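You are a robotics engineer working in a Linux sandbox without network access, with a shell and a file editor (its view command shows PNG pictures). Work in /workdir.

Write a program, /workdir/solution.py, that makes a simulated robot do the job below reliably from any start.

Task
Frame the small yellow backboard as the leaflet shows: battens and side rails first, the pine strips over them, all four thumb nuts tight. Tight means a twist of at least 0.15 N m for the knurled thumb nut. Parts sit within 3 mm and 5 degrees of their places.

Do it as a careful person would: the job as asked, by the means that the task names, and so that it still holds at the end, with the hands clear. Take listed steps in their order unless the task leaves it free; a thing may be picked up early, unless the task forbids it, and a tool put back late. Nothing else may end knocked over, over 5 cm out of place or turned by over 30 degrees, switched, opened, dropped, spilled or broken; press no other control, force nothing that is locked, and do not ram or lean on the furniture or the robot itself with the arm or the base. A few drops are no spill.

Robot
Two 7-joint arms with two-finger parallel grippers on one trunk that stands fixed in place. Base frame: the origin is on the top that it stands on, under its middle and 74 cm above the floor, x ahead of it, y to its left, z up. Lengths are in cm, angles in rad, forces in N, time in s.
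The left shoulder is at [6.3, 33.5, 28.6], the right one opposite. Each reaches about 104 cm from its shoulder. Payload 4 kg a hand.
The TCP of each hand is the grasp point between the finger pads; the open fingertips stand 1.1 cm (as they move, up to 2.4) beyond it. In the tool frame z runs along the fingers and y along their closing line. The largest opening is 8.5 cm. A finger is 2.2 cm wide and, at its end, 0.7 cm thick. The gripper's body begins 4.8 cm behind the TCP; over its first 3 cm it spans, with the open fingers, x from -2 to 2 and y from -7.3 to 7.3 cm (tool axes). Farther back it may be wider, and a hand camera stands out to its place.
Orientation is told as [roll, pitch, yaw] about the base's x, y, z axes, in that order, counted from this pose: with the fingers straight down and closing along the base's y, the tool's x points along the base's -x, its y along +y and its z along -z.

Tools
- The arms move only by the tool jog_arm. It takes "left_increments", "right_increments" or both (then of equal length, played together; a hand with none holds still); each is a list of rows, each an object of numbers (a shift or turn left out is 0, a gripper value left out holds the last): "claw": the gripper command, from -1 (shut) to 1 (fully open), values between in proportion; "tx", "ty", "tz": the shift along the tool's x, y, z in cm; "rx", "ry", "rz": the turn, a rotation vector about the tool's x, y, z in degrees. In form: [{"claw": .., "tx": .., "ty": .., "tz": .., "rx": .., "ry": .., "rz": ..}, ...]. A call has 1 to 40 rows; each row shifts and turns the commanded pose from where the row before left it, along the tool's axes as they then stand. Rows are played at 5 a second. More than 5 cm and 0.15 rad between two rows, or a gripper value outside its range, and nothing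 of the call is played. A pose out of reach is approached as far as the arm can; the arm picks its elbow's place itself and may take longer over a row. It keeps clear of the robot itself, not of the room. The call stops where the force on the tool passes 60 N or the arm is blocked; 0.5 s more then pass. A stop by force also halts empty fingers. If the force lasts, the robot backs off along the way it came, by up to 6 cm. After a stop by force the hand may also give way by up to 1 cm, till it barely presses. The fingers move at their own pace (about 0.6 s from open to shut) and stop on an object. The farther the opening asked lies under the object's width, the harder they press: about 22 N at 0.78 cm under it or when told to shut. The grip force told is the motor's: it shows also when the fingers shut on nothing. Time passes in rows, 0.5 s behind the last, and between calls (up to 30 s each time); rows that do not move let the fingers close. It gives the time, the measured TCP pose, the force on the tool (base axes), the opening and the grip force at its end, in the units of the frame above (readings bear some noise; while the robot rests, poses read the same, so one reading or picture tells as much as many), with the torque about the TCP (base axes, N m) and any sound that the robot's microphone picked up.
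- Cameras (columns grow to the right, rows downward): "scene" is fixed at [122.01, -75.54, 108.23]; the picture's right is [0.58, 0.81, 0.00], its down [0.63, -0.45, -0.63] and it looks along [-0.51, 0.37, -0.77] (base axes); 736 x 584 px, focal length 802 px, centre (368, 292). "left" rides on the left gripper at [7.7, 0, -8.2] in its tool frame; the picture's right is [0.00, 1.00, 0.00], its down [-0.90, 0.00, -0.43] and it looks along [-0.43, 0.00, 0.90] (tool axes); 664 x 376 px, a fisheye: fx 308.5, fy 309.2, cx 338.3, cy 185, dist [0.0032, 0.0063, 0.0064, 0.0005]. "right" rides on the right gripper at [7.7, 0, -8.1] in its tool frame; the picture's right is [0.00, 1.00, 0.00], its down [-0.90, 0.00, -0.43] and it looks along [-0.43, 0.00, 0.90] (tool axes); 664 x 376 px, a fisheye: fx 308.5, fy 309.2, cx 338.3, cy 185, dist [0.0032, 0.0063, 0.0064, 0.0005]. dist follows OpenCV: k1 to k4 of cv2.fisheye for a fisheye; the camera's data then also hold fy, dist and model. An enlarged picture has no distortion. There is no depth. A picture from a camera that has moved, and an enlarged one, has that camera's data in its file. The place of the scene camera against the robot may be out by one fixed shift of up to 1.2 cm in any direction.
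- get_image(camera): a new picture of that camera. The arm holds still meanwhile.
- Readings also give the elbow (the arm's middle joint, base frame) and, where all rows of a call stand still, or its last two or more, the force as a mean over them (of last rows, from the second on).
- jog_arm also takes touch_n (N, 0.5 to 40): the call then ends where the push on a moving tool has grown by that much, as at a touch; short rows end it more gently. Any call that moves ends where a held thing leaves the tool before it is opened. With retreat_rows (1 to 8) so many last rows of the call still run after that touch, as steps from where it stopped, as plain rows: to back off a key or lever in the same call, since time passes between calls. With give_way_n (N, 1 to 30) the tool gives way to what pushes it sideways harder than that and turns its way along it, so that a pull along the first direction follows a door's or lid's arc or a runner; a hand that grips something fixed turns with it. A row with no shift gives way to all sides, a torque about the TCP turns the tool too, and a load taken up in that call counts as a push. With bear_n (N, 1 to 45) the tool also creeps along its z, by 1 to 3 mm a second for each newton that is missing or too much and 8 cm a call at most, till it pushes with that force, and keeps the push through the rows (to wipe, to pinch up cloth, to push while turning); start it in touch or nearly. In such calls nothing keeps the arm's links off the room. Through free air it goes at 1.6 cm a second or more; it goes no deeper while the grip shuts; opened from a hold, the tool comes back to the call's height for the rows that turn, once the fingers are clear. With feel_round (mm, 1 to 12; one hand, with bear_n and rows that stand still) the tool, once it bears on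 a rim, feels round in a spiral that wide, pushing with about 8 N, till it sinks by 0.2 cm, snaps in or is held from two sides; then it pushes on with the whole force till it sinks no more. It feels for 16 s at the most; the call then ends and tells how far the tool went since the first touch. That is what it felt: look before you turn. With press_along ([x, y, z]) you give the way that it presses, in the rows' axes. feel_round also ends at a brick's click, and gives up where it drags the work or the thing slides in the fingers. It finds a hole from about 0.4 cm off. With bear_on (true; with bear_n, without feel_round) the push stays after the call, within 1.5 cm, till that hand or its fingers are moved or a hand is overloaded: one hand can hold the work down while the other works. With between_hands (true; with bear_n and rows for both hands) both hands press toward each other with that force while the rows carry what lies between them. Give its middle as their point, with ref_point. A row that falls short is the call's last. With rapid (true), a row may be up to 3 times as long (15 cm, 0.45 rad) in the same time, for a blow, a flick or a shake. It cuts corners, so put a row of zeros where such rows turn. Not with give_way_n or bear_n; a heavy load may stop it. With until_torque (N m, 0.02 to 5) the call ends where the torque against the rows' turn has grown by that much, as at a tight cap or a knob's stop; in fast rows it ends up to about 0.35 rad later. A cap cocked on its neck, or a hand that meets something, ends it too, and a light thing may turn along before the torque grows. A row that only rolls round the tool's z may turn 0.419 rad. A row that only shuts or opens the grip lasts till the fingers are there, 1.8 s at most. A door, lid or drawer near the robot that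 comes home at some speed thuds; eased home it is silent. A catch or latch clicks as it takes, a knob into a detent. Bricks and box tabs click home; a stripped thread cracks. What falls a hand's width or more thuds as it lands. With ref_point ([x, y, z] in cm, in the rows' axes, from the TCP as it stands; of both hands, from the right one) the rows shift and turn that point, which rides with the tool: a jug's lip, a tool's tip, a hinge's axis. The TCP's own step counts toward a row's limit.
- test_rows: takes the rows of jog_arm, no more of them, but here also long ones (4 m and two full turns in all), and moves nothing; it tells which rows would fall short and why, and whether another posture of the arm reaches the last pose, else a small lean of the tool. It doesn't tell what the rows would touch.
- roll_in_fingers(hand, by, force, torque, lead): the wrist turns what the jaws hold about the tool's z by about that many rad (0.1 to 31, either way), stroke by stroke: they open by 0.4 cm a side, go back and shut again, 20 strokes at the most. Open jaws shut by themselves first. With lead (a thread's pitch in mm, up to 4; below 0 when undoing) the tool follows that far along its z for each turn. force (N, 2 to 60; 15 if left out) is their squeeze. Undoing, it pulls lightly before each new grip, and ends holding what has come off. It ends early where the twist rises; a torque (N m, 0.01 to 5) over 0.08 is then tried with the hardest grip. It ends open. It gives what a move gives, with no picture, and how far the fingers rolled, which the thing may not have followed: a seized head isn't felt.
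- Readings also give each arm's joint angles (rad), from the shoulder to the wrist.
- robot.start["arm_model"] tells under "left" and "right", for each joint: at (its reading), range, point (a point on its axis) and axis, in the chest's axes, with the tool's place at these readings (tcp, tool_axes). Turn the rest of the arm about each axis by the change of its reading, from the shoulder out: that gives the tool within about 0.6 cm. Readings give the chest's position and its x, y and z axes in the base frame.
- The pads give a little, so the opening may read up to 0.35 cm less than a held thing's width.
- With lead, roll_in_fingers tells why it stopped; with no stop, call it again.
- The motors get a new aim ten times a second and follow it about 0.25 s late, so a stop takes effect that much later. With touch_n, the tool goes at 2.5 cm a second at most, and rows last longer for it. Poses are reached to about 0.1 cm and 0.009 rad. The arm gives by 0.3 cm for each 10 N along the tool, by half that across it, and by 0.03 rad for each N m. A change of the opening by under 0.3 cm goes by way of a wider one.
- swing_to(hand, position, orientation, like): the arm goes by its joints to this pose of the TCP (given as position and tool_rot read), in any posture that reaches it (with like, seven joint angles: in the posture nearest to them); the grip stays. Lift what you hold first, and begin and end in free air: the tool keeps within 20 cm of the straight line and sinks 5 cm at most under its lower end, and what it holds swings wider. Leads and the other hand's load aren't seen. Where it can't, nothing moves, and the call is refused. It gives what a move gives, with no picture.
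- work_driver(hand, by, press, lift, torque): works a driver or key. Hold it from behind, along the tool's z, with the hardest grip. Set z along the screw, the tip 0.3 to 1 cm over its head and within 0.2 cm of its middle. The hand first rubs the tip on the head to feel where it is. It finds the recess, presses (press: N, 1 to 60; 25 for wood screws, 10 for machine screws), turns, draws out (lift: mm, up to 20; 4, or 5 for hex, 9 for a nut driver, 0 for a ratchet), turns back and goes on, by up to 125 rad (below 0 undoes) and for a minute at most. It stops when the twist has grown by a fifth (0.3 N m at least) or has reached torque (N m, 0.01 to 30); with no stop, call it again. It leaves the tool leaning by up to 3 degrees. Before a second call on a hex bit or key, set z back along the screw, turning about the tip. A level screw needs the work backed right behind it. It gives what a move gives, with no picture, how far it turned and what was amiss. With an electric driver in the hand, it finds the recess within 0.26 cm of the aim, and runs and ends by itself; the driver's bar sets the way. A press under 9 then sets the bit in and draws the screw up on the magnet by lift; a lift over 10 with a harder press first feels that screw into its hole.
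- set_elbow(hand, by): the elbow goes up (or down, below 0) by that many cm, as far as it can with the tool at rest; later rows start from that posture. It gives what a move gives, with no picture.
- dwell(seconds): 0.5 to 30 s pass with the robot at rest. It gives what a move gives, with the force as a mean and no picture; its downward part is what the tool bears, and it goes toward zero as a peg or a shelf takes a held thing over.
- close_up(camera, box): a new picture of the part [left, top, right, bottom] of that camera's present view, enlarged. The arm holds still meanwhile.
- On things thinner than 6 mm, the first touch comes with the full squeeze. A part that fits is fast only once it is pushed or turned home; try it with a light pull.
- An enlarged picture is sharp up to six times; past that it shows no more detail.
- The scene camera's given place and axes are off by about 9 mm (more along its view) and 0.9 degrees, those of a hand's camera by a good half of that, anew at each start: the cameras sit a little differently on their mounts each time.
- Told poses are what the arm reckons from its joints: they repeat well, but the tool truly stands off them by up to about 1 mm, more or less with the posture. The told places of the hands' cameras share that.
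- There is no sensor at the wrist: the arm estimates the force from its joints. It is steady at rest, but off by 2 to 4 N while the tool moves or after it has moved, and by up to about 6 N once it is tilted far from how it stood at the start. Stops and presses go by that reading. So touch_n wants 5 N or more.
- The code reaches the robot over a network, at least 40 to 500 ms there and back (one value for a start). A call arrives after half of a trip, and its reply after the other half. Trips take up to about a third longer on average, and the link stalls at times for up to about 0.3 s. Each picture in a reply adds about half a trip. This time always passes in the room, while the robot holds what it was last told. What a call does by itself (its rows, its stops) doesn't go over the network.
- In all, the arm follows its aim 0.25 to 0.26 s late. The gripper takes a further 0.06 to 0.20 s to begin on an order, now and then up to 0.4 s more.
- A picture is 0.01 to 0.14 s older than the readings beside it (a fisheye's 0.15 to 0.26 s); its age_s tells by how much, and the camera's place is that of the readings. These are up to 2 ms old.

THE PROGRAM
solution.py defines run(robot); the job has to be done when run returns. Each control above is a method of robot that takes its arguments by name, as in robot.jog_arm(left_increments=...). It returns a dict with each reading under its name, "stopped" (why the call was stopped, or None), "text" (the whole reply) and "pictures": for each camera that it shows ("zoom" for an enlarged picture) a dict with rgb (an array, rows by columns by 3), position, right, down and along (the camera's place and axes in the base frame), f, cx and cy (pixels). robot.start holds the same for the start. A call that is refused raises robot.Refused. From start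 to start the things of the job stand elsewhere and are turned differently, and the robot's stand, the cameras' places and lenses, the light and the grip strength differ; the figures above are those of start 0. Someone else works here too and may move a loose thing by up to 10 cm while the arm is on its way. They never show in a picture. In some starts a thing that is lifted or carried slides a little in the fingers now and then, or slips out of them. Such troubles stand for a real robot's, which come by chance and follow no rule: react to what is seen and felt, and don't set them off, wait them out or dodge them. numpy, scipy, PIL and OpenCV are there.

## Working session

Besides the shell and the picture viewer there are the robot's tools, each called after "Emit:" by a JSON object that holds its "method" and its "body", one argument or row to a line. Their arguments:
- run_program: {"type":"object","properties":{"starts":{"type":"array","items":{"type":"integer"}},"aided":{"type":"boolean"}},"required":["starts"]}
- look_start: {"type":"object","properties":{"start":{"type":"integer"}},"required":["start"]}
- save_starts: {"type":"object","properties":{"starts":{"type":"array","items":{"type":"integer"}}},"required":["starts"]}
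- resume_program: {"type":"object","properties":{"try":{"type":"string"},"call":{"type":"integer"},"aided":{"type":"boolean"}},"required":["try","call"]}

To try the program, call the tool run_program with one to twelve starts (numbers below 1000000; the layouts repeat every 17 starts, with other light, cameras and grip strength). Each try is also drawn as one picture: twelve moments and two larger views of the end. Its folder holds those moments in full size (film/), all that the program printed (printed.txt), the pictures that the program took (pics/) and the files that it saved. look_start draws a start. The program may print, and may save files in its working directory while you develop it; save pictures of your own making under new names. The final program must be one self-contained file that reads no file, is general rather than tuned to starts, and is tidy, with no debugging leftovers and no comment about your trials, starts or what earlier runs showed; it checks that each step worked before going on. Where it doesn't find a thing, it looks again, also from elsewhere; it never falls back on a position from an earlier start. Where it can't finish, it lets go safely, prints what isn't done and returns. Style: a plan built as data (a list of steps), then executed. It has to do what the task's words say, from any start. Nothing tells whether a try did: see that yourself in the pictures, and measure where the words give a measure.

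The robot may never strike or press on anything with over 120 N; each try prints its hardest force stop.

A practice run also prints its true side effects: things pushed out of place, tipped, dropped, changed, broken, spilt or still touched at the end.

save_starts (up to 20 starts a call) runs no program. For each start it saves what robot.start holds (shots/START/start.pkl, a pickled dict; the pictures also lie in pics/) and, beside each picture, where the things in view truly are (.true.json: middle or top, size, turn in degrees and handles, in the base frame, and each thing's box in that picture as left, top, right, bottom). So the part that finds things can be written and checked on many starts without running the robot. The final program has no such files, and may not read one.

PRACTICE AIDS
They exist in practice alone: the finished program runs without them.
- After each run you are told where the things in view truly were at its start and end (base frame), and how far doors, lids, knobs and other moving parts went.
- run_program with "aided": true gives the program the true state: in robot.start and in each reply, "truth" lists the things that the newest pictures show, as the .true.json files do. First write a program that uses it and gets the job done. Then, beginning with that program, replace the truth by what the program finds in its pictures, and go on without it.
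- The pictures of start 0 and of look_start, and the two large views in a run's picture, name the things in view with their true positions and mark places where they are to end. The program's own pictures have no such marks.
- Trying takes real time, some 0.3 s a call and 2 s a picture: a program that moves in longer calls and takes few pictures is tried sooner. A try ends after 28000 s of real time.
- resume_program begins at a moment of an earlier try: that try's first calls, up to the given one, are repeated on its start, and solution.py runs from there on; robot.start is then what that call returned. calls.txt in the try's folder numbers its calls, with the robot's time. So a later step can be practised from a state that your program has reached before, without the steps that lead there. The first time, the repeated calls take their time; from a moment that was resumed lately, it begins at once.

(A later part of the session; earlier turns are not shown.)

```bash
cd /workdir; cat src/g_job.py
```

```text
# ---------------------------------------------------------------- the job

# Where the camera stands to look the table over: place, yaw, lean.
SURVEY = [((52, -28, 38), 90, 0), ((34, -20, 45), 180, 0), ((22, -8, 42), 270, 0), ((52, -7, 36), 270, 0),
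          ((58, -21, 43), 180, 10), ((85, -19, 43), 190, 22), ((80, -30, 40), 130, 25)]
GUARD = 9.0         # the push (N) that ends a move which should touch nothing
TIGHT = 0.28        # the twist (N m) that the nuts get
IN_HAND = np.array([0.6, 0.15, 0.4, 0.02, 0.08, 0.02])
STUD = Shape()
STUD.rods.append((0, 0, 0.3, -0.95, -0.15))
STUD.add_circle(np.zeros(3), 0.2, 1, ROUND, 16)


def viewpoint(place, yaw, lean):
    return drawn_in(tool_pose(place, yaw, lean) @ frame(place=-CAMERA))


def slot(step):
    """A part's place in the backboard's frame."""
    return shift(step.x, step.y, step.z) @ turn('z', step.turn)


class Job:
    def __init__(self, robot):
        self.hand = Hand(robot)
        self.board = self.work_board = None
        self.loose, self.done = [], []
        self.part = self.held = self.width = None   # the part in the hand, its pose there, its width

    # ---- what stands where

    def supports(self):
        return Boxes([TABLE] + (self.work_board.boxes() + self.board.boxes()[:1] if self.work_board else []))

    def obstacles(self, but=None):
        """The pegs, the parts, the robot's own trunk, and the slope where the leaflet stands."""
        if self.work_board is None:
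            return Boxes(ROBOT)
        leaflet = (self.work_board.pose @ shift(y=WORK_BOARD_SIZE[1] / 2 + 3.5) @ turn('x', -18) @ shift(0, 6, 13),
                   np.array([30.0, 6.0, 15.0]))
        boxes = [box for part in self.loose if part is not but for box in part.boxes()[:4]]
        return Boxes(boxes + self.board.boxes()[1:] + ROBOT + [leaflet])

    def occluders(self, but=None):
        things = [thing for thing in self.loose + [self.board] if thing is not but and thing.score > 0]
        return [box for thing in things for box in thing.boxes()] + ROBOT

    def missing(self):
        kinds = [step.kind for step in PLAN if step not in self.done]
        for part in self.loose + ([self.part] if self.hand.holding else []):
            if part.score > 0 and part.kind in kinds:
                kinds.remove(part.kind)
        return kinds

    def rest(self, part, views):
        """Lays the part's pose flat on what is under it, if the views agree with that as well."""
        if tilt(part.pose) > 35:
            return
        lying = apply(part.pose, part.shape.core)
        floor = 0.0
        for board, size in ((self.work_board, WORK_BOARD_SIZE), (self.board, BACKBOARD_SIZE)):
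            beyond = (abs(apply(invert(board.pose), lying)[:, :2]) - np.array(size[:2]) / 2).max(axis=1)
            if beyond[len(beyond) // 2] < 0:
                floor = board.place[2]
            elif beyond.min() < 1.0:
                return
        eye, height = views[-1].pose[:3, 3], floor + KINDS[part.kind].size[2] / 2
        place = eye + (part.place - eye) * (height - eye[2]) / (part.place[2] - eye[2])
        upside = 180 * (part.kind == 'nut' and part.pose[2, 2] < 0)
        flat = Thing(part.kind, part.shape, frame(place=place) @ turn('z', heading(part.pose)) @ turn('x', upside))
        if fit(flat, views, FINE, LEVEL * (1, 1, 2, 1, 1, 1), self.occluders(part)) > part.score - 0.05:
            part.pose, part.score = flat.pose, flat.score

    def search(self, views):
        """Seeks the missing parts in the views; each one found replaces a doubted one."""
        known = [part for part in self.loose if part.score > 0]
        found = find_parts(views, self.missing(), known, self.board) if self.missing() else []
        for part in found:
            doubted = [old for old in self.loose if old.score == 0 and old.kind == part.kind]
            if doubted:
                self.loose.remove(min(doubted, key=lambda old: norm(old.place - part.place)))
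            self.loose.append(part)
            self.rest(part, views)
        return found

    def recheck(self, parts, views):
        """Measures the parts anew, and doubts those that are no longer where they were."""
        for part in parts:
            fresh = Thing(part.kind, part.shape, part.pose)
            if fit(fresh, views, COARSE, LOOSE * (1, 1, 1, 0.4, 0.4, 1), self.occluders(part)) > FOUND + 0.1:
                part.pose, part.score = fresh.pose, fresh.score
                self.rest(part, views)
            else:
                part.score = 0

    def survey(self, aside=(0, 0, 0), twist=0):
        """Looks the whole table over and finds everything anew."""
        views = []
        for place, yaw, lean in SURVEY:
            self.travel(viewpoint(np.add(place, aside), yaw + twist, lean), WIDE_OPEN)
            views.append(self.hand.look(WIDE))
        if self.board is None:
            sightings = [(view, find_backboard(view, BACKBOARD)) for view in views]
            sightings = [(view, board) for view, board in sightings if board and board.score > 0.7]
            if len(sightings) < 2:
                raise Setback('the backboard was not found')
            self.board = calibrate(sightings, self.hand.mount)
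        elif not self.refit_board(views):
            self.find_board(views)
        self.work_board = find_work_board(views, self.board.boxes() + ROBOT) or self.work_board
        if self.work_board is None:
            raise Setback('the work board was not found')
        self.loose = []
        self.search(views)
        if not self.done:
            fit_mount([self.board] + [part for part in self.loose if tilt(part.pose) < 0.5], views, self.hand.mount)

    def refit_board(self, views, others=()):
        board = Thing('backboard', self.board.shape, self.board.pose)
        if fit(board, views, COARSE, LEVEL * (1, 1, 3, 1, 1, 1), self.occluders(self.board) + list(others)) > FOUND:
            self.board = board
        return self.board is board

    def find_board(self, views):
        boards = [board for board in (find_backboard(view, self.board.shape) for view in views) if board]
        if not boards:
            raise Setback('the backboard was not found')
        best = max(boards, key=lambda board: board.score)
        level = shift(*best.place[:2], FACE) @ turn('z', heading(best.pose))
        self.board.pose = nearest_twin(level, self.board.pose)
        self.refit_board(views)

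    # ---- moving about

    def travel(self, goal, opening=None):
        """Goes to the goal, no higher over things than it takes to keep clear of them."""
        start = self.hand.pose
        points = gripper_points(round(max(self.hand.opening, opening or 0), 1))[::2]
        if self.hand.holding:
            points = np.vstack([points, apply(self.held, part_points(self.part))])
        around = self.supports(), self.obstacles()

        def room(pose):
            return min(boxes.clearance(apply(pose, points)) for boxes in around)

        need = min(1.0, room(start) - 0.1, room(goal) - 0.1)
        for height in min(start[2, 3], goal[2, 3]) + np.array([0, 1.5, 3, 4.5, 6, 8, 11, 15, 20, 30]):
            ends = [drawn_in(shift(z=height - pose[2, 3]) @ pose) if height > pose[2, 3] + 0.01 else pose
                    for pose in (start, goal)]
            count = int(5 + norm(goal[:3, 3] - start[:3, 3]) / 2 + abs(np.diff(posture(ends)[:, 3])[0]) / 8)
            if all(room(pose) > need for pose in between(*ends, np.linspace(0, 1, count))):
                break
        route = [pose for pose in ends if pose is not start and pose is not goal]
        self.hand.move(*route, goal, opening=opening)
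        if norm(self.hand.pose[:3, 3] - goal[:3, 3]) > 0.6:
            self.hand.move(goal)
        if norm(self.hand.pose[:3, 3] - goal[:3, 3]) > 2.0:
            raise Setback('the arm fell short')

    def get_ready(self):
        """Parks the left hand high up beside the leaflet and brings the right one over the work."""
        hand = self.hand
        hand.call('jog_arm', **{
            side + '_increments': [{'tz': float(hand.pose_of(side)[2, 3] - height) / 8}] * 8
            for side, height in (('left', 40), ('right', 38))})
        left = hand.pose_of('left')
        way = left[:3, :3].T @ ((32, 14, 42) - left[:3, 3])
        count = int(norm(way) / 4) + 1
        hand.call('jog_arm', left_increments=[dict(zip(('tx', 'ty', 'tz'), map(float, way / count)))] * count)
        hand.call('swing_to', hand='right', position=[52, -26, 30], orientation=[0, 0, np.pi / 2],
                  like=[0.15, 0.45, 0, 1.4, 0, 1.3, -1.7])

    # ---- taking a part

    def grasps(self, part):
        return plan_grasps(part, self.supports(), self.obstacles(part), self.hand.pose)

    def grasp_for(self, part):
        for grasp in itertools.islice(self.grasps(part), 25):
            if self.hand.can_follow(lookout(grasp.pose), approach(grasp.pose, 3), grasp.pose):
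                return grasp
        return None

    def choose(self, step):
        """The part of the step's kind that is handiest to take."""
        place = apply(self.board.pose, (step.x, step.y, 0))
        options = []
        for part in self.loose:
            if part.kind == step.kind and part.score > 0:
                options += [(grasp.cost + norm(part.place - place) / 30, part)
                            for grasp in itertools.islice(self.grasps(part), 1)]
        return min(options, key=lambda option: option[0], default=(0, None))[1]

    def look_closely(self, part, pose):
        """Measures the part from over a grasp pose; returns it, or the one found in its stead."""
        self.travel(lookout(pose), WIDE_OPEN)
        views = [self.hand.look(TALL)]
        if part.kind == 'nut' and tilt(part.pose) > 8:
            yaw = posture(pose)[0, 3]
            for twist in (-70, 70) if yaw > 180 else (70, -70):
                other = frame(place=part.place + (0, 0, 4)) @ turn('z', twist) @ frame(place=-part.place) @ lookout(pose)
                if in_reach(other)[0] and len(views) == 1:
                    self.travel(other)
                    views.append(self.hand.look(TALL))
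        near = [other for other in self.loose if other is part
                or other.score > 0 and Boxes(other.boxes()).clearance([part.place]) < 5
                and views[0].shows(apply(other.pose, other.shape.core)).mean() > 0.7]
        self.recheck(near, views)
        found = self.search(views)
        if part.score > 0:
            return part
        for other in found:
            if other.kind == part.kind:
                return other
        raise Setback(f'the {part.kind} is no longer where it was')

    def pick(self, part):
        """Takes the part and lifts it; returns the grasp."""
        hand, looked_from = self.hand, None
        for _ in range(4):
            grasp = self.grasp_for(part)
            if grasp is None:
                raise Setback(f'there is no way to take the {part.kind}')
            if looked_from is not None and norm(looked_from[:3, 3] - grasp.pose[:3, 3]) < 4:
                break
            looked_from = grasp.pose
            part = self.look_closely(part, grasp.pose)
        self.travel(approach(grasp.pose, 3.0), grasp.opening)
        hand.settle(approach(grasp.pose, 3.0), 0, 0.08 if part.kind == 'nut' else 0.15)
        if hand.move(grasp.pose, step=0.6, touch_n=GUARD) and hand.pose[2, 3] > grasp.pose[2, 3] + 0.3:
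            raise Setback(f'the fingers met something on the way to the {part.kind}')
        self.held = invert(hand.pose) @ grasp.pose @ grasp.held
        hand.set_opening(0)
        part.score = 0
        if hand.opening < grasp.width - 0.6:
            raise Setback(f'the fingers missed the {part.kind}')
        self.loose.remove(part)
        self.part, self.width, hand.holding, part.score = part, grasp.width, True, 1
        hand.move(shift(z=1.2) @ hand.pose, step=0.3)
        hand.move(shift(z=1.8) @ hand.pose, step=0.8)
        if abs(hand.opening - grasp.width) > 0.45:
            hand.holding = hand.opening > 0.8
            raise Setback(f'the {part.kind} does not sit squarely in the fingers')
        return grasp

    def set_down(self):
        """Lays the held part flat on a free spot of the work board."""
        hand, part = self.hand, self.part
        landings = plan_landings(part, self.held, self.width, self.work_board, self.obstacles(), hand.pose)
        pose = next((pose for pose in itertools.islice(landings, 0, 200, 10)
                     if hand.can_follow(shift(z=3) @ pose, pose)), None)
        if pose is None:
            raise Setback(f'there is no room to lay the {part.kind} down')
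        self.travel(shift(z=2.5) @ pose)
        hand.move(pose, step=0.5, touch_n=6.0)
        lying = hand.pose @ self.held
        hand.let_go(hand.opening + 1.4)
        hand.move(hand.pose @ shift(z=-3.0), shift(z=2) @ hand.pose @ shift(z=-3.0), step=1.0)
        part.pose = shift(*lying[:2, 3], WORK_BOARD_SIZE[2] + KINDS[part.kind].size[2] / 2) @ turn('z', heading(lying))
        self.loose.append(part)

    # ---- putting a part in its place

    def seat(self, step):
        """The tool's pose that holds the part in its place, the way round that suits the arm best."""
        place = self.board.pose @ slot(step)
        held = self.held if self.held[2, 2] < 0 else self.held @ turn('x', 180)
        poses = [place @ turn('z', angle) @ invert(held) for angle in range(0, 360, 5 if step.kind == 'nut' else 180)]
        if self.facing is None:
            self.facing = min(poses, key=lambda pose: abs(posture(pose)[0, 3] - 130))
        return max(poses, key=lambda pose: pose[:3, 0] @ self.facing[:3, 0])

    def measure_held(self, view):
        """Finds the part in the fingers again, in case it has slid."""
        part, tool = self.part, self.hand.pose
        tries = []
        for slide in (0, -1, 1, -2, 2, -3.5, 3.5) if part.kind != 'nut' else (0, -0.4, 0.4):
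            tries.append(Thing(part.kind, part.shape, tool @ shift(slide) @ self.held))
            freedom = IN_HAND if part.kind != 'nut' else np.array([0.4, 0.4, 0.3, 0.06, 0.06, 0.01])
            if fit(tries[-1], [view], COARSE[1:] + FINE[-1:], freedom) > 0.72:
                break
        best = max(tries, key=lambda thing: thing.score)
        if best.score < FOUND:
            raise Setback(f'the {part.kind} is not seen in the fingers')
        self.held = invert(tool) @ best.pose
        return best

    def line_up(self, step):
        """Looks at the held part and its pegs in one picture; returns the tool's pose for its place."""
        hand, nut = self.hand, step.kind == 'nut'
        rise = STUD_TOP + 1.0 - step.z + KINDS[step.kind].size[2] / 2
        for _ in range(3):
            inward = self.board.pose[:3, :3] @ np.array([-step.x, -step.y, 0]) / np.hypot(step.x, step.y)
            seat = self.seat(step)
            self.travel(frame(place=(0, 0, rise) + (-1.8 * seat[:3, 0] if nut else 3.6 * inward)) @ seat)
            view = hand.look(CLOSE if nut else TALL)
            part = self.measure_held(view)
            if nut:
                expected = self.board.pose @ shift(step.x, step.y, STUD_TOP)
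                thing = Thing('stud', STUD, expected)
                fit(thing, [view], FINE, np.array([0.3, 0.3, 0.03, 0.002, 0.002, 0.01]), part.boxes())
            else:
                expected = self.board.pose
                thing = Thing('backboard', self.board.shape, expected)
                fit(thing, [view], COARSE[2:], np.array([0.3, 0.3, 0.1, 0.002, 0.002, 0.004]),
                    part.boxes() + self.occluders(self.board))
            if thing.score > (0.2 if nut else 0.4) and norm(thing.place - expected[:3, 3]) < 0.4:
                return thing.pose @ invert(expected) @ self.seat(step)
            self.overlook()
        raise Setback('the pegs are not seen where they should be')

    def overlook(self):
        """Measures the backboard from above, and seeks it if it has been moved."""
        yaw = heading(self.hand.pose @ DOWN)
        place = self.board.place + (0, 0, 33) + 9 * tool_pose((0, 0, 0), yaw)[:3, 0]
        self.travel(viewpoint(place, yaw, 0), None if self.hand.holding else WIDE_OPEN)
        view = self.hand.look(WIDE)
        if self.hand.holding:
            view.gripper += self.part.shape.boxes_at(self.hand.pose @ self.held)
        if not self.refit_board([view]):
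            self.find_board([view])
        return view

    def slide_on(self, step):
        """Pushes the held bar down over its pegs and lets go of it."""
        hand, kind = self.hand, KINDS[step.kind]
        lever = kind.stud_holes or kind.dowel_holes
        travel = (STUD_TOP if kind.stud_holes else DOWEL_TOP) - step.z + kind.size[2] / 2
        for _ in range(3):
            seat = self.line_up(step)
            above = shift(z=travel + 0.35) @ seat
            hand.move(shift(z=hand.pose[2, 3] - above[2, 3]) @ above, above, step=1.0)
            hand.settle(above, lever)
            down = (invert(hand.pose) @ shift(z=-1) @ hand.pose)[:3, 3].tolist()
            hand.jog([{}] * 8, bear_n=14.0, press_along=down)
            if hand.pose[2, 3] - seat[2, 3] > 0.25:
                hand.jog([{}] * 8, bear_n=20.0, press_along=down, feel_round=3.0)
            if hand.pose[2, 3] - seat[2, 3] < 0.5:
                hand.let_go(self.width + 1.4)
                hand.move(shift(z=4.0) @ hand.pose, step=1.5)
                return
            hand.move(shift(z=above[2, 3] + 0.6 - hand.pose[2, 3]) @ hand.pose, step=0.6)
        raise Setback(f'the {step.kind} does not go over its pegs')

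    def screw_on(self, step):
        """Sets the held nut on its stud and turns it down till it is tight."""
        hand, travel = self.hand, STUD_TOP - step.z + 0.6
        for _ in range(3):
            seat = self.line_up(step)
            above = shift(z=travel + 0.3) @ seat
            hand.move(shift(z=hand.pose[2, 3] - above[2, 3]) @ above, above, step=0.6)
            hand.settle(above, 0, 0.03)
            hand.jog([{}] * 5, bear_n=5.0)
            if hand.pose[2, 3] - seat[2, 3] > travel - 0.2:
                hand.jog([{}] * 5, bear_n=8.0, feel_round=3.0)
            if hand.pose[2, 3] - seat[2, 3] < travel - 0.2:
                break
            hand.move(shift(z=1.0) @ hand.pose, step=0.5)
        else:
            raise Setback('the nut does not go onto its stud')
        hand.holding = False
        for _ in range(5):
            if hand.call('roll_in_fingers', hand='right', by=31, force=15, torque=TIGHT, lead=1.0):
                break
        hand.let_go(self.width + 1.4)
        hand.move(shift(z=4.0) @ hand.pose, step=1.5)

    def verify(self, step):
        """Looks whether the part sits in its place, and measures the backboard for the next one."""
        view = self.overlook()
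        place = self.board.pose @ slot(step)
        part = Thing(step.kind, SHAPES[step.kind], place)
        fit(part, [view], COARSE[1:], LOOSE * (1, 1, 1, 0.1, 0.2, 0.3), self.occluders())
        error = to_twist(invert(place) @ part.pose)
        if part.score < 0.4 or norm(error[:3]) > 0.3 or norm(error[3:]) > np.radians(4):
            raise Setback(f'the {step.kind} does not sit in its place')
        self.board.shape = self.board.shape.joined(part.shape, slot(step))
        self.done.append(step)
        return part, error

    def carry_out(self, step):
        part = self.choose(step)
        if part is None:
            raise Setback(f'no {step.kind} can be taken')
        for _ in range(4):
            if self.pick(part).direct:
                self.facing = None
                (self.screw_on if step.kind == 'nut' else self.slide_on)(step)
                return self.verify(step)
            self.set_down()
            part = self.part
        raise Setback(f'the {step.kind} does not come to lie flat')

    def recover(self, attempt):
        """Frees the hand after a setback and looks at everything again."""
        hand = self.hand
        if hand.holding:
            self.set_down()
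        else:
            hand.move(approach(hand.pose, 5), step=1.5)
        self.survey((0, 3 * (-1) ** attempt, -3), 15 * (-1) ** attempt)


def run(robot):
    job = Job(robot)
    job.get_ready()
    job.survey()
    for step in PLAN:
        for attempt in range(6):
            try:
                if attempt:
                    job.recover(attempt)
                job.carry_out(step)
                break
            except Setback as setback:
                print(f'{step.kind}: {setback}')
        else:
            return
```

```bash
cd /workdir; cat src/c_vision.py src/d_find.py
```

```text
# ---------------------------------------------------------------- fitting shapes to pictures

Match = namedtuple('Match', 'points seen normals targets weights sorts')
LOOSE = np.array([1.0, 1.0, 1.0, 0.3, 0.3, 0.3])
LEVEL = np.array([3.0, 3.0, 0.02, 0.002, 0.002, 0.3])
MOUNT_ERROR = np.array([0.6, 0.6, 0.6, 0.015, 0.015, 0.015])
COARSE, FINE = (0.8, 0.6, 0.4, 0.25, 0.15, 0.1), (0.3, 0.2, 0.1, 0.06)


class View:
    """An enlarged picture of the hand camera.  `mount` corrects the camera's told pose."""

    def __init__(self, picture, tool, opening, mount):
        left, _, right = np.linalg.svd(np.column_stack([picture[k] for k in ('right', 'down', 'along')]))
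        self.told = frame(left @ right, picture['position'])
        self.mount, self.tool = mount, tool
        self.focal, self.centre = picture['f'], np.array([picture['cx'], picture['cy']]) - 0.5
        self.tone = np.log(picture['rgb'].astype(np.float32) + 30)
        self.gripper = [(tool @ pose, half + 0.12) for pose, half in gripper_boxes(opening)[:-2]]
        self.blurred = {}

    @property
    def pose(self):
        return self.told @ self.mount

    def pixels(self, seen):
        return self.centre + self.focal * seen[:, :2] / np.maximum(seen[:, 2:], 0.1)

    def inside(self, pixels, margin):
        return ((pixels > margin) & (pixels < np.array(self.tone.shape[1::-1]) - 1 - margin)).all(axis=1)

    def shows(self, points, margin=5):
        points = np.atleast_2d(points)
        pixels = self.pixels(apply(invert(self.pose), points))
        return self.inside(pixels, margin) & ~Boxes(self.gripper).hide(self.pose[:3, 3], points)

    def sample(self, level, pixels):
        if level not in self.blurred:
            self.blurred[level] = cv2.GaussianBlur(self.tone, (0, 0), 0.7 * level)
        return cv2.remap(self.blurred[level], pixels.astype(np.float32), None, cv2.INTER_LINEAR,
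                         borderMode=cv2.BORDER_REPLICATE)

    def match(self, thing, reach, others=()):
        """Seeks an edge in the picture within reach of each visible edge point of the thing."""
        camera = self.pose
        points, tangents, sorts = thing.shape.outline(apply(invert(thing.pose), camera[:3, 3]))
        relative = invert(camera) @ thing.pose
        seen = apply(relative, points)
        pixels = self.pixels(seen)
        along = self.pixels(apply(relative, points + 0.01 * tangents)) - pixels
        length = np.linalg.norm(along, axis=1) + 1e-9
        keep = (seen[:, 2] > 2) & self.inside(pixels, 4) & (length * seen[:, 2] > 0.002 * self.focal)
        if keep.any():
            keep[keep] = ~Boxes(self.gripper + thing.boxes() + list(others)).hide(
                camera[:3, 3], apply(thing.pose, points[keep]))
        if keep.sum() < 6:
            return None
        points, seen, pixels, sorts = points[keep], seen[keep], pixels[keep], sorts[keep]
        along = along[keep] / length[keep, None]
        normals = np.c_[-along[:, 1], along[:, 0]]
        span = np.maximum(2.0, reach * self.focal / seen[:, 2])
        span[sorts == HOLE] = np.minimum(span, 0.4 * self.focal / seen[:, 2])[sorts == HOLE]
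        level = int(2 ** np.clip(np.round(np.log2(np.median(span) / 6)), 0, 4))
        steps = np.linspace(-1, 1, 25)
        grid = pixels[:, None] + (steps * span[:, None])[..., None] * normals[:, None]
        across, lengthwise = (
            np.linalg.norm(self.sample(level, grid + level * d[:, None])
                           - self.sample(level, grid - level * d[:, None]), axis=2)
            for d in (normals, along))
        contrast = across - 0.6 * lengthwise
        before, here, after = across[:, :-2], across[:, 1:-1], across[:, 2:]
        firm = np.clip(contrast[:, 1:-1], 0, None) * ((here > before) & (here >= after))
        best = (np.sqrt(firm) * np.exp(-0.7 * steps[1:-1] ** 2)).argmax(axis=1)
        before, here, after, firm = (a[np.arange(len(best)), best] for a in (before, here, after, firm))
        finer = np.clip(0.5 * (after - before) / np.maximum(2 * here - before - after, 1e-6), -0.5, 0.5)
        offsets = (steps[best + 1] + finer / 12) * span
        weights = firm ** 2 / (firm ** 2 + 0.07 ** 2)
        return Match(points, seen, normals, pixels + offsets[:, None] * normals, weights, sorts)

    def errors(self, match, pose):
        """How far (cm) each matched point lies off its edge, and how that grows as it moves."""
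        seen = apply(invert(self.pose) @ pose, match.points)
        depth = match.seen[:, 2]
        errors = ((self.pixels(seen) - match.targets) * match.normals).sum(1) * depth / self.focal
        slopes = np.c_[match.normals, -(match.normals * seen[:, :2]).sum(1) / seen[:, 2]]
        return errors, slopes, seen


def adjust(entries, reach, mount=None):
    """Least-squares steps that bring things, and the mount if given, to their matched edges.

    An entry holds a thing, its (view, match) pairs, its expected pose and its freedom about that.
    """
    for _ in range(2):
        strength = np.concatenate([freedom for *_, freedom in entries] + [MOUNT_ERROR]) ** -2.0
        drift = [to_twist(invert(prior) @ thing.pose) for thing, _, prior, _ in entries]
        drift.append(np.zeros(6) if mount is None else to_twist(mount))
        matrix, vector = np.diag(strength), strength * np.concatenate(drift)
        for i, (thing, matches, _, _) in enumerate(entries):
            columns = np.r_[6 * i:6 * i + 6, -6:0]
            for view, match in matches:
                if match is None:
                    continue
                errors, slopes, seen = view.errors(match, thing.pose)
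                own = slopes @ (invert(view.pose) @ thing.pose)[:3, :3]
                camera = -np.c_[slopes, np.cross(seen, slopes)] * (mount is not None)
                rows = np.c_[own, np.cross(match.points, own), camera]
                noise = np.maximum(0.5 * reach, 0.7 * seen[:, 2] / view.focal)
                weights = match.weights / (noise ** 2 + 2 * errors ** 2) / 2
                matrix[np.ix_(columns, columns)] += rows.T @ (weights[:, None] * rows)
                vector[columns] += rows.T @ (weights * errors)
        steps = -np.linalg.solve(matrix, vector).reshape(-1, 6)
        for (thing, *_), step in zip(entries, steps):
            thing.pose = thing.pose @ from_twist(step)
        if mount is not None:
            mount[:] = mount @ from_twist(steps[-1])


def fit(thing, views, reaches, freedom=LOOSE, others=()):
    """Moves the thing until its edges meet those in the views, and returns its score.

    `freedom` tells how far it may be expected to be from where it began, in its own axes.
    """
    prior = thing.pose
    for reach in reaches:
        adjust([(thing, [(view, view.match(thing, reach, others)) for view in views], prior, freedom)], reach)
    return rate(thing, views, others)


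def fit_mount(things, views, mount):
    """Refines the camera's mount together with level things that several views show."""
    priors = [thing.pose for thing in things]
    for reach in FINE:
        adjust([(thing, [(view, view.match(thing, reach)) for view in views], prior, LEVEL)
                for thing, prior in zip(things, priors)], reach, mount)


def support(thing, views, others=()):
    """For each sort of edge: the share that the views bear out, and how many points they show."""
    found, shown = np.zeros(4), np.zeros(4)
    for view in views:
        match = view.match(thing, 0.15, others)
        if match is not None:
            errors = view.errors(match, thing.pose)[0]
            close = np.exp(-(errors / (0.05 + 1.0 * match.seen[:, 2] / view.focal)) ** 2)
            found += np.bincount(match.sorts, match.weights * close, 4)
            shown += np.bincount(match.sorts, minlength=4)
    return found / np.maximum(shown, 1), shown


def rate(thing, views, others=()):
    """Scores a thing from 0 to 1; every sort of edge has to be there, and enough of it in view."""
    shares, shown = support(thing, views, others)
    weights = np.minimum(shown / (30, 7, 12, 20), 1)
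    mean = np.exp((weights * np.log(shares + 0.02)).sum() / max(weights.sum(), 1e-9))
    thing.score = float(mean * min(1.0, weights.sum() / 1.8))
    return thing.score


# ---------------------------------------------------------------- finding things

CORNER, EXTENT, CELL = np.array([-8.0, -42.0]), (126, 48), 0.1     # the part of the table that is searched
FOUND, SURE = 0.5, 0.75
FACE = WORK_BOARD_SIZE[2] + BACKBOARD_SIZE[2]


def ring(image, radius):
    """The image read at ten places round each of its pixels."""
    angles = np.arange(10) * np.pi / 5
    return [np.roll(image, (round(radius / CELL * np.cos(a)), round(radius / CELL * np.sin(a))), (0, 1))
            for a in angles]


def peaks(image, least, radius, most):
    """Value, column and row of the highest local maxima."""
    rows, columns = np.nonzero((image >= least) & (image == cv2.dilate(image, np.ones((2 * radius + 1,) * 2))))
    return sorted(zip(image[rows, columns], columns, rows), reverse=True)[:most]


class Chart:
    """A view redrawn from straight above, as if all that it shows lay at one height."""

    def __init__(self, view, height):
        self.view, self.height = view, height
        size = (round(EXTENT[0] / CELL), round(EXTENT[1] / CELL))
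        cells = np.stack(np.meshgrid(np.arange(EXTENT[0]), np.arange(EXTENT[1])), -1).reshape(-1, 2)
        shown = view.shows(np.c_[CORNER + cells + 0.5, np.full(len(cells), height)])
        self.shown = cv2.resize(shown.reshape(EXTENT[::-1]).astype(np.float32), size)
        lens = np.array([[view.focal, 0, view.centre[0]], [0, view.focal, view.centre[1]], [0, 0, 1]])
        plane = np.array([[CELL, 0, CORNER[0]], [0, CELL, CORNER[1]], [0, 0, height], [0, 0, 1]])
        self.tone = cv2.warpPerspective(view.tone, lens @ invert(view.pose)[:3] @ plane, size,
                                        flags=cv2.INTER_LINEAR | cv2.WARP_INVERSE_MAP,
                                        borderMode=cv2.BORDER_REPLICATE)
        grey = cv2.GaussianBlur(cv2.transform(self.tone, np.full((1, 3), 1 / 3)), (0, 0), 1.2)
        self.holes = (np.min(ring(grey, 0.8), axis=0) - grey) * self.shown

    def point(self, spot, height):
        """Where the sight line through a spot of the chart is at this height."""
        eye = self.view.pose[:3, 3]
        ray = np.r_[spot, self.height] - eye
        return eye + ray * (height - eye[2]) / ray[2]

    def lines(self):
        """At half the resolution: edge strength, its two parts by doubled angle, and dark holes."""
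        smooth = cv2.GaussianBlur(self.tone, (0, 0), 1.0)
        dx, dy = (cv2.Sobel(smooth, -1, *order, scale=0.25) for order in ((1, 0), (0, 1)))
        thin = cv2.Canny((1000 * dx).astype(np.int16), (1000 * dy).astype(np.int16), 15, 25, L2gradient=True)
        xx, yy, xy = (cv2.transform(product, np.ones((1, 3))) for product in (dx * dx, dy * dy, dx * dy))
        gain = 4.5 * self.shown * (thin > 0) / (xx + yy + 0.065 ** 2)
        maps = cv2.GaussianBlur(cv2.merge([gain * (xx + yy), gain * (xx - yy), gain * 2 * xy]), (0, 0), 1.8)
        holes = cv2.dilate(np.clip(self.holes / 0.25, 0, 1), np.ones((5, 5)))
        return np.dstack([maps, holes])[::2, ::2]

    def nut_spots(self):
        """Small brass-coloured patches, and dark holes in anything yellowish or bright."""
        yellow = cv2.GaussianBlur(self.tone[..., 1] - self.tone[..., 2], (0, 0), 5)
        patches = (yellow - np.sort(ring(yellow, 2.3), axis=0)[-3]) * self.shown
        bright = cv2.GaussianBlur(self.tone[..., 1], (0, 0), 5) > np.log(225)
        holes = self.holes * ((yellow > 0.35) | bright)
        return [(is_hole, CORNER + CELL * np.array(spot[1:]))
                for is_hole, spots in ((True, peaks(holes, 0.2, 8, 30)), (False, peaks(patches, 0.12, 12, 10)))
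                for spot in spots]


def rectangles(lines, templates, most):
    """For each (length, width, hole offsets): the best few (score, middle, heading) in the lines."""
    cell = 2 * CELL
    left, top, width, height = cv2.boundingRect((lines[..., 0] > 0.1).astype(np.uint8))
    half = np.array([width, height]) / 2 + 10
    found = [[] for _ in templates]
    for angle in np.arange(0, 180, 1.5):
        axes = turn('z', angle)[:2, :2]
        size = (2 * np.abs(axes.T) @ half).astype(int)
        back = np.c_[axes, (left + width / 2, top + height / 2) - axes @ size / 2]
        strength, cos, sin, holes = cv2.split(
            cv2.warpAffine(lines, back, tuple(size), flags=cv2.INTER_LINEAR | cv2.WARP_INVERSE_MAP))
        aligned = cv2.addWeighted(cos, 2.5 * np.cos(np.radians(2 * angle)), sin, 2.5 * np.sin(np.radians(2 * angle)), 0)
        sides, ends = (np.clip(part - 1.5 * strength, 0, 1) for part in (-aligned, aligned))
        best = cv2.blur(sides, (70, 1)).max(axis=1)
        for hits, (length, breadth, offsets) in zip(found, templates):
            gap, reach = round(breadth / cell), round(length / 2 / cell)
            rows = np.nonzero(best[gap:] * best[:-gap] > 0.2)[0]
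            if len(rows) == 0:
                continue
            first, second = (cv2.blur(sides[rows + step], (2 * reach + 1, 1)) for step in (0, gap))
            end = np.mean([ends[rows + round(share * gap)] for share in np.linspace(0.15, 0.85, 7)], axis=0)
            end = cv2.dilate(end, np.ones((1, 3)))
            terms = [np.sqrt(np.abs(first * second))] * 2 + [(np.roll(end, reach, 1) + np.roll(end, -reach, 1)) / 2]
            if offsets:
                terms.append(np.mean([np.roll(holes[rows + gap // 2], round(x / cell), 1) for x in offsets], axis=0))
            hits += [(score, CORNER + cell * (back @ (x, rows[y] + gap / 2, 1)), angle)
                     for score, x, y in peaks(np.mean(terms, axis=0), 0.4, 1, 3 * most)]
    return [distinct(hits, most) for hits in found]


def distinct(hits, most):
    kept = []
    for hit in sorted(hits, key=lambda hit: -hit[0]):
        if len(kept) < most and all(norm(hit[1] - other[1]) > 1.0 for other in kept):
            kept.append(hit)
    return kept


def find_backboard(view, shape):
    best = Thing('backboard', shape, np.eye(4))
    for height in (FACE,) if shape is BACKBOARD else (FACE, FACE + 1.8, FACE + 3.0):
        chart = Chart(view, height)
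        for _, middle, angle in rectangles(chart.lines(), [(*BACKBOARD_SIZE[:2], ())], 3)[0]:
            board = Thing('backboard', shape, shift(*chart.point(middle, height)[:2], FACE) @ turn('z', angle))
            if fit(board, [view], COARSE, np.array([2, 2, 0.7, 0.015, 0.015, 0.2])) > best.score:
                best = board
    return best if best.score > FOUND else None


def calibrate(sightings, mount):
    """Fits the camera's mount so that all sightings of the backboard agree, and returns the board."""
    first = sightings[0][1]
    prior = shift(*first.place[:2], FACE) @ turn('z', heading(first.pose))
    board, matches = Thing('backboard', BACKBOARD, prior), []
    for view, seen in sightings:
        seen.pose = nearest_twin(seen.pose, prior)
        matches.append((view, view.match(seen, 0.15)))
    for reach in (2.0, 0.5):
        adjust([(board, matches, prior, LEVEL)], reach, mount)
    fit_mount([board], [view for view, _ in sightings], mount)
    return board


def find_work_board(views, others):
    """The rectangle of the work board's size that is greyest within its rim."""
    charts = [Chart(view, WORK_BOARD_SIZE[2]) for view in views]
    lines = np.array([chart.lines() for chart in charts])
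    lines = np.take_along_axis(lines, lines[..., 0].argmax(axis=0)[None, ..., None], axis=0)[0]
    warmth = sum((chart.tone[..., 0] - chart.tone[..., 2]) * chart.shown for chart in charts)
    warmth /= sum(chart.shown for chart in charts) + 1e-6
    rim = np.linspace(-1, 1, 20)[:, None] * (0, WORK_BOARD_SIZE[1] / 2, 0)

    def contrast(pose):
        inner, outer = (
            cv2.remap(warmth, np.float32([(apply(pose, rim + (end * (WORK_BOARD_SIZE[0] / 2 + step), 0, 0))[:, :2]
                                           - CORNER) / CELL for end in (-1, 1)]), None, cv2.INTER_LINEAR)
            for step in (-0.8, 0.8))
        return np.median(outer - inner, axis=1).min()

    poses = [shift(*middle, WORK_BOARD_SIZE[2]) @ turn('z', angle) @ shift(x)
             for _, middle, angle in rectangles(lines, [(*WORK_BOARD_SIZE[:2], ())], 2)[0]
             for x in np.arange(-30, 30, 0.5)]
    boards = [Thing('work board', WORK_BOARD, pose) for pose in sorted(poses, key=contrast)[-3:]]
    boards = [board for board in boards if fit(board, views, COARSE, LEVEL, others) > 0.6 * FOUND]
    return max(boards, key=lambda board: board.score, default=None)


Guess = namedtuple('Guess', 'score kind chart middle heading roll')


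def outline_guesses(chart, kinds):
    """Bars that lie flat or on their sides, wherever the chart has such a rectangle."""
    templates, cases = [], []
    for name in kinds:
        kind = KINDS[name]
        length, width, height = kind.size
        offsets = [sign * x for x in (kind.dowel_holes, kind.stud_holes) if x for sign in (-1, 1)]
        templates += [(length, width, offsets), (length, height, ())]
        cases += [(name, 0), (name, 90)]
    return [Guess(score - roll / 600, name, chart, middle, angle, roll)
            for (name, roll), hits in zip(cases, rectangles(chart.lines(), templates, 6))
            for score, middle, angle in hits]


def hole_guesses(chart, kinds, taken):
    """Bars wherever two dark spots outside the taken boxes lie as far apart as their dowel holes."""
    spots = [(value, CORNER + CELL * np.array(spot)) for value, *spot in peaks(chart.holes, 0.1, 8, 50)]
    spots = [(value, spot) for value, spot in spots if not covered(chart.point(spot, 1.3)[None], chart.view, taken)]
    return [Guess(0.3 + min(first, second), name, chart, (a + b) / 2, np.degrees(np.arctan2(*(b - a)[::-1])), 0)
            for (first, a), (second, b) in itertools.combinations(spots, 2) for name in kinds
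            if abs(norm(b - a) / (2 * KINDS[name].dowel_holes) - 1.01) < 0.07]


def guessed_bar(guess, roll, aside=0.0):
    """The bar, rolled so far, whose upper face has its middle where the guess has it."""
    _, width, height = KINDS[guess.kind].size
    stance = turn('z', guess.heading) @ shift(y=aside) @ turn('x', roll)
    face = stance[:3, 1] * width / 2 if roll == 90 else stance[:3, 2] * height / 2
    middle = guess.chart.point(guess.middle, 0.5 + 2 * face[2]) - face
    return Thing(guess.kind, SHAPES[guess.kind], frame(place=middle) @ stance)


def best_bar(guess, thorough, views, others):
    stances = [(guess.roll, 0)]
    if thorough:
        stances = [(roll, 0) for roll in (0, -25, 25, -60, 60)] + [(90, y) for y in (-1.4, -0.7, 0, 0.7, 1.4)]
    tries = [guessed_bar(guess, roll, aside) for roll, aside in stances]
    for bar in tries:
        fit(bar, [guess.chart.view], COARSE[:5], LOOSE, others)
    bar = max(tries, key=lambda bar: bar.score)
    if bar.score > 0.6 * FOUND:
        fit(bar, views, COARSE[2:], LOOSE, others)
    return bar


def best_nut(chart, spot, is_hole, views, others):
    """The nut that fits best at a spot of a chart: flat either way up, leaning, or on its rim."""
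    stances = [(0, 0), (180, 0)] + [(lean, angle) for lean in (45, 90) for angle in range(0, 360, 45)]
    freedom, tries = np.array([0.7, 0.7, 0.7, 0.3, 0.3, 0.01]), []
    for lean, angle in stances:
        stance = turn('z', angle) @ turn('x', lean)
        face = 0.6 * is_hole * stance[:3, 2] * np.sign(stance[:3, 2] @ (chart.view.pose[:3, 3] - (*spot, 0)))
        nut = Thing('nut', SHAPES['nut'], frame(place=chart.point(spot, 1.3 + face[2]) - face) @ stance)
        fit(nut, [chart.view], COARSE[2:5], freedom, others)
        tries.append(nut)
        if nut.score > SURE and lean == 0:
            break
    tries = sorted(tries, key=lambda nut: -nut.score)[:4]
    for nut in tries:
        fit(nut, views, COARSE[1:], freedom, others)
    return max(tries, key=lambda nut: nut.score)


def covered(points, view, boxes):
    """Whether the view shows most of the points in front of, in or behind the boxes."""
    eye = view.pose[:3, 3]
    floor = eye + (points - eye) * (eye[2] / (eye[2] - points[:, 2:]))
    return Boxes(boxes).hide(eye, floor).mean() > 0.45


def find_parts(views, wanted, known, backboard):
    """Finds the wanted kinds of parts, each as often as it is listed, apart from the known ones."""
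    charts = [Chart(view, 2.3) for view in views]
    taken = [box for part in known for box in part.boxes()] + backboard.boxes()[1:]
    wanted, found = list(wanted), []

    def is_new(part, view):
        return part.kind in wanted and not covered(apply(part.pose, part.shape.core), view, taken)

    def take(candidates, least):
        for part, view in sorted(candidates, key=lambda pair: -pair[0].score):
            if part.score > least and part not in found and is_new(part, view):
                wanted.remove(part.kind)
                found.append(part)
                taken.extend(part.boxes())

    def kinds():
        return sorted(set(wanted) - {'nut'})

    bars, guesses = [], [guess for chart in charts if kinds() for guess in outline_guesses(chart, kinds())]
    for thorough in (False, True):
        if thorough:
            guesses += [guess for chart in charts if kinds() for guess in hole_guesses(chart, kinds(), taken)]
        tried = 0
        for guess in sorted(guesses, key=lambda guess: -guess.score):
            if tried < 30 and is_new(guessed_bar(guess, guess.roll), guess.chart.view):
                bar = best_bar(guess, thorough, views, taken)
                bars.append((bar, guess.chart.view))
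                tried += bar.score < SURE
                take(bars[-1:], SURE if thorough or tilt(bar.pose) < 30 else 1)
    take(bars, FOUND)
    nuts = []
    spots = [(is_hole, spot, chart) for chart in charts if 'nut' in wanted for is_hole, spot in chart.nut_spots()]
    for is_hole, spot, chart in sorted(spots, key=lambda entry: entry[0]):
        if 'nut' in wanted and not covered(chart.point(spot, 1.3)[None], chart.view, taken):
            nuts.append((best_nut(chart, spot, is_hole, views, taken), chart.view))
            take(nuts[-1:], SURE)
    take(nuts, FOUND)
    return found
```

```bash
cd /workdir; cat dev/trace.py dev/x1.py dev/build.sh dev/off.py dev/mont.py; ls runs/011_start36; wc runs/011_*/out.txt
```

```text
# ================= dev tracing =================
import pickle as _pk, time as _tm, traceback as _tb
_OUT=open('out.txt','w'); _T0=_tm.time(); _PICS=[]; _JOB=[None]; _N=[0]
def P(*a):
    print(*a,file=_OUT,flush=True)
def F(x,d=2): return np.array2string(np.round(np.asarray(x,float),d)+0.,separator=',',max_line_width=200,suppress_small=True).replace(' ','')
def D(p): return f'{p.kind}{F(p.place)} h{heading(p.pose):.1f} T{tilt(p.pose):.0f} s{p.score:.2f}'
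def TP(T):
    q=posture(T)[0]; return f'{F(T[:3,3])} yaw{(q[3]+q[1])%360:.1f} l{q[4]:.1f} r{q[5]:.1f} d{q[6]:.0f}'
class _Spy:
    def __init__(s,r): s.r=r; s.start=r.start; s.Refused=r.Refused
    def __getattr__(s,n):
        def f(**k):
            t=_tm.time(); _N[0]+=1
            try: r=getattr(s.r,n)(**k)
            except Exception as e: P('   #%d'%_N[0],n,'EXC',repr(e)[:300]); raise
            rows=k.get('right_increments'); opt={a:b for a,b in k.items() if a not in('right_increments','left_increments','press_along','camera','hand')}
            if n=='close_up': _PICS.append(dict(pic=r['pictures']['zoom'],tool=_JOB[0].hand.pose,opening=_JOB[0].hand.opening,mount=_JOB[0].hand.mount.copy(),call=_N[0])); P(f'   #{_N[0]} PIC {len(_PICS)-1}')
            elif n=='test_rows':
                if 'every row' not in r['text']: P(f'   #{_N[0]} test',r['text'][:300].replace('\n',' | '))
            elif 'right_position' in r:
                T=frame(Rotation.from_euler('xyz',r['right_tool_rot']).as_matrix(),r['right_position'])@DOWN
                ex=' | '.join(l for l in r['text'].split('\n') if not l.startswith(('left','right','chest','time_s')) and l.strip())
                P(f'   #{_N[0]} {n[:4]}{len(rows) if rows else ""}',opt or '',TP(T),'F'+F(r['right_ft_force'],0),'Mz%.2f'%r['right_moment'][2],'o%.2f'%r['right_opening'],'q'+F(r['right_joint angles'],1),'t%.0f/%.0f'%(r['time_s'],_tm.time()-_T0),ex[:400])
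            return r
        return f
def _wrap(name,after=None,before=None):
    g=getattr(Job,name)
    def f(self,*a,**k):
        _JOB[0]=self
        if before: P(before(self,*a))
        try: r=g(self,*a,**k)
        except Setback as e: P(' !!',name,e); raise
        if after: P(after(self,r,*a))
        return r
    setattr(Job,name,f)
_wrap('get_ready')
_wrap('survey',lambda s,r,*a:'SURVEY mount'+F(to_twist(s.hand.mount),3)+' '+D(s.board)+' '+D(s.work_board)+'\n  '+'\n  '.join(D(p) for p in s.loose))
def _save(s,step):
    _pk.dump(dict(board=s.board.pose,wb=s.work_board.pose,loose=[(p.kind,p.pose,p.score) for p in s.loose],done=[PLAN.index(d) for d in s.done],mount=s.hand.mount),open(f'state{_N[0]}.pkl','wb'))
    return f'=== STEP {PLAN.index(step)} {step} after call {_N[0]}'
_wrap('carry_out',before=_save)
_wrap('grasp_for',lambda s,g,p:f' grasp {D(p)} -> '+(f'c{g.cost:.1f} {TP(g.pose)} o{g.opening} direct={g.direct}' if g else 'None'))
_wrap('recheck',lambda s,r,ps,v:' recheck '+'; '.join(D(p) for p in ps))
_wrap('search',lambda s,r,v:' search '+'; '.join(D(p) for p in r)+' missing '+str(s.missing()))
_wrap('measure_held',lambda s,r,v:' held '+F(s.held[:3,3])+' rot'+F(np.degrees(to_twist(nearest_twin(s.held@(DOWN if s.held[2,2]<0 else np.eye(4)),np.eye(4)))[3:]),2)+f' s{r.score:.2f}',lambda s,v:' held before '+F(s.held[:3,3]))
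_wrap('line_up',lambda s,r,st:' line_up '+TP(r)+' vs board '+TP(s.seat(st)))
_wrap('overlook',lambda s,r:' overlook '+D(s.board))
_wrap('verify',lambda s,r,st:' VERIFIED '+D(r[0])+' err'+F(r[1],3) if r else ' VERIFIED')
_wrap('set_down',lambda s,r:' set down '+D(s.part)); _wrap('pick'); _wrap('recover',before=lambda s,*a:'RECOVER')
def restore(job,file):
    d=_pk.load(open(file,'rb')); job.hand.mount[:]=d['mount']; sh=BACKBOARD
    job.done=[PLAN[i] for i in d['done']]
    for st in job.done: sh=sh.joined(SHAPES[st.kind],slot(st))
    job.board=Thing('backboard',sh,d['board'],1); job.work_board=Thing('work board',WORK_BOARD,d['wb'],1)
    job.loose=[Thing(k,SHAPES[k],p,s) for k,p,s in d['loose']]; _JOB[0]=job
_run=run
def traced(body):
    def run(robot):
        try: body(_Spy(robot))
        except BaseException as e:
            P(_tb.format_exc()); print('CRASH',repr(e)[:200])
        finally:
            for p in _PICS: p['pic']=dict(p['pic'],rgb=cv2.imencode('.jpg',p['pic']['rgb'][...,::-1],[1,96])[1])
            _pk.dump(_PICS,open('views.pkl','wb')); P('END real %.0f cpu %.0f'%(_tm.time()-_T0,_tm.process_time()))
    return run
run=traced(_run)
def _body(robot):
    job=Job(robot); job.get_ready(); job.survey()
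    for step in PLAN[:9]:
        for attempt in range(3):
            try:
                if attempt: job.recover(attempt)
                job.carry_out(step); break
            except Setback as e: print(step.kind,e)
        else: return
run=traced(_body)
#!/bin/bash
# usage: dev/build.sh [tail files...]  -> core.py (importable) and solution.py (core + tails)
cd /workdir; cat src/[a-z]_*.py > dev/core.py
if [ "$1" != "-n" ]; then cat dev/core.py "$@" > solution.py; fi
import sys,pickle,json,time,numpy as np,cv2
sys.path.insert(0,'/workdir/dev')
from core import *
import core
from mont import mont
DOWN_=np.diag([-1.,1,-1])
def toolpose(s,h='right'): return frame(Rotation.from_euler('xyz',s[h+'_tool_rot']).as_matrix()@DOWN_,s[h+'_position'])
def load(run,mount=None):
    mount=np.eye(4) if mount is None else mount
    L=pickle.load(open(run+'/log.pkl','rb'))
    V=[]
    for l in L:
        if l['cam']=='right' and l['box'] is not None:
            v=View(l['pic'],toolpose(l['state']),l['state']['right_opening'],mount); v.rgb=l['pic']['rgb']; V.append(v)
    return V,mount
NM={'small yellow backboard':'backboard','yellow frame batten':'batten','brown side rail':'side rail','short pine cover strip':'short strip','long pine cover strip':'long strip','knurled thumb nut':'nut','picture frame leaflet':'leaf','frame work board':'work'}
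def truth(start):
    t=json.load(open(f'/workdir/shots/{start%17}/pics/000_scene.true.json'))['things']
    return [(NM[x['name']],np.array(x['centre']),x['yaw'],x['tilt']) for x in t]
def draw(v,things,scale=1,others=(),boxes=False):
    im=cv2.resize(v.rgb,None,fx=scale,fy=scale,interpolation=cv2.INTER_CUBIC)
    for t in things:
        m=v.match(t,0.15,others)
        if m is None: continue
        for p,w in zip(v.pixels(m.seen),m.weights):
            cv2.circle(im,(int((p[0]+.5)*scale),int((p[1]+.5)*scale)),1,(0,0,255) if w>.4 else (255,0,0),-1)
    if boxes:
        for T,h in v.gripper:
            P=v.pixels(apply(invert(v.pose)@T,SIGNS*h))*scale
            for i in range(8):
                for j in (1,2,4):
                    if not i&j and abs(P[[i,i|j]]).max()<5000: cv2.line(im,tuple(P[i].astype(int)),tuple(P[i|j].astype(int)),(0,255,0),1)
    return im
STARTS=[17,19,20,21,22,24,26,28,29,30,31,32]
import sys
from PIL import Image
def mont(files,out,cols=2,scale=1.0):
    ims=[Image.open(f).convert('RGB') if isinstance(f,str) else Image.fromarray(f) for f in files]
    ims=[i.resize((int(i.width*scale),int(i.height*scale)),Image.LANCZOS) for i in ims]
    rows=[ims[i:i+cols] for i in range(0,len(ims),cols)]
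    W=max(sum(i.width for i in r) for r in rows);H=sum(max(i.height for i in r) for r in rows)
    M=Image.new('RGB',(W,H));y=0
    for r in rows:
        x=0
        for i in r: M.paste(i,(x,y));x+=i.width
        y+=max(i.height for i in r)
    M.save(out)
if __name__=='__main__':
    mont(sys.argv[4:],sys.argv[1],int(sys.argv[2]),float(sys.argv[3]))
calls.txt
film
film.png
out.txt
pics
printed.txt
solution.py
state111.pkl
state141.pkl
state166.pkl
state206.pkl
state24.pkl
state254.pkl
state44.pkl
state70.pkl
state90.pkl
views.pkl
   574   5969  57883 runs/011_start35/out.txt
   383   4290  38198 runs/011_start36/out.txt
   433   4338  41779 runs/011_start40/out.txt
   398   4416  41992 runs/011_start47/out.txt
  1788  19013 179852 total
```

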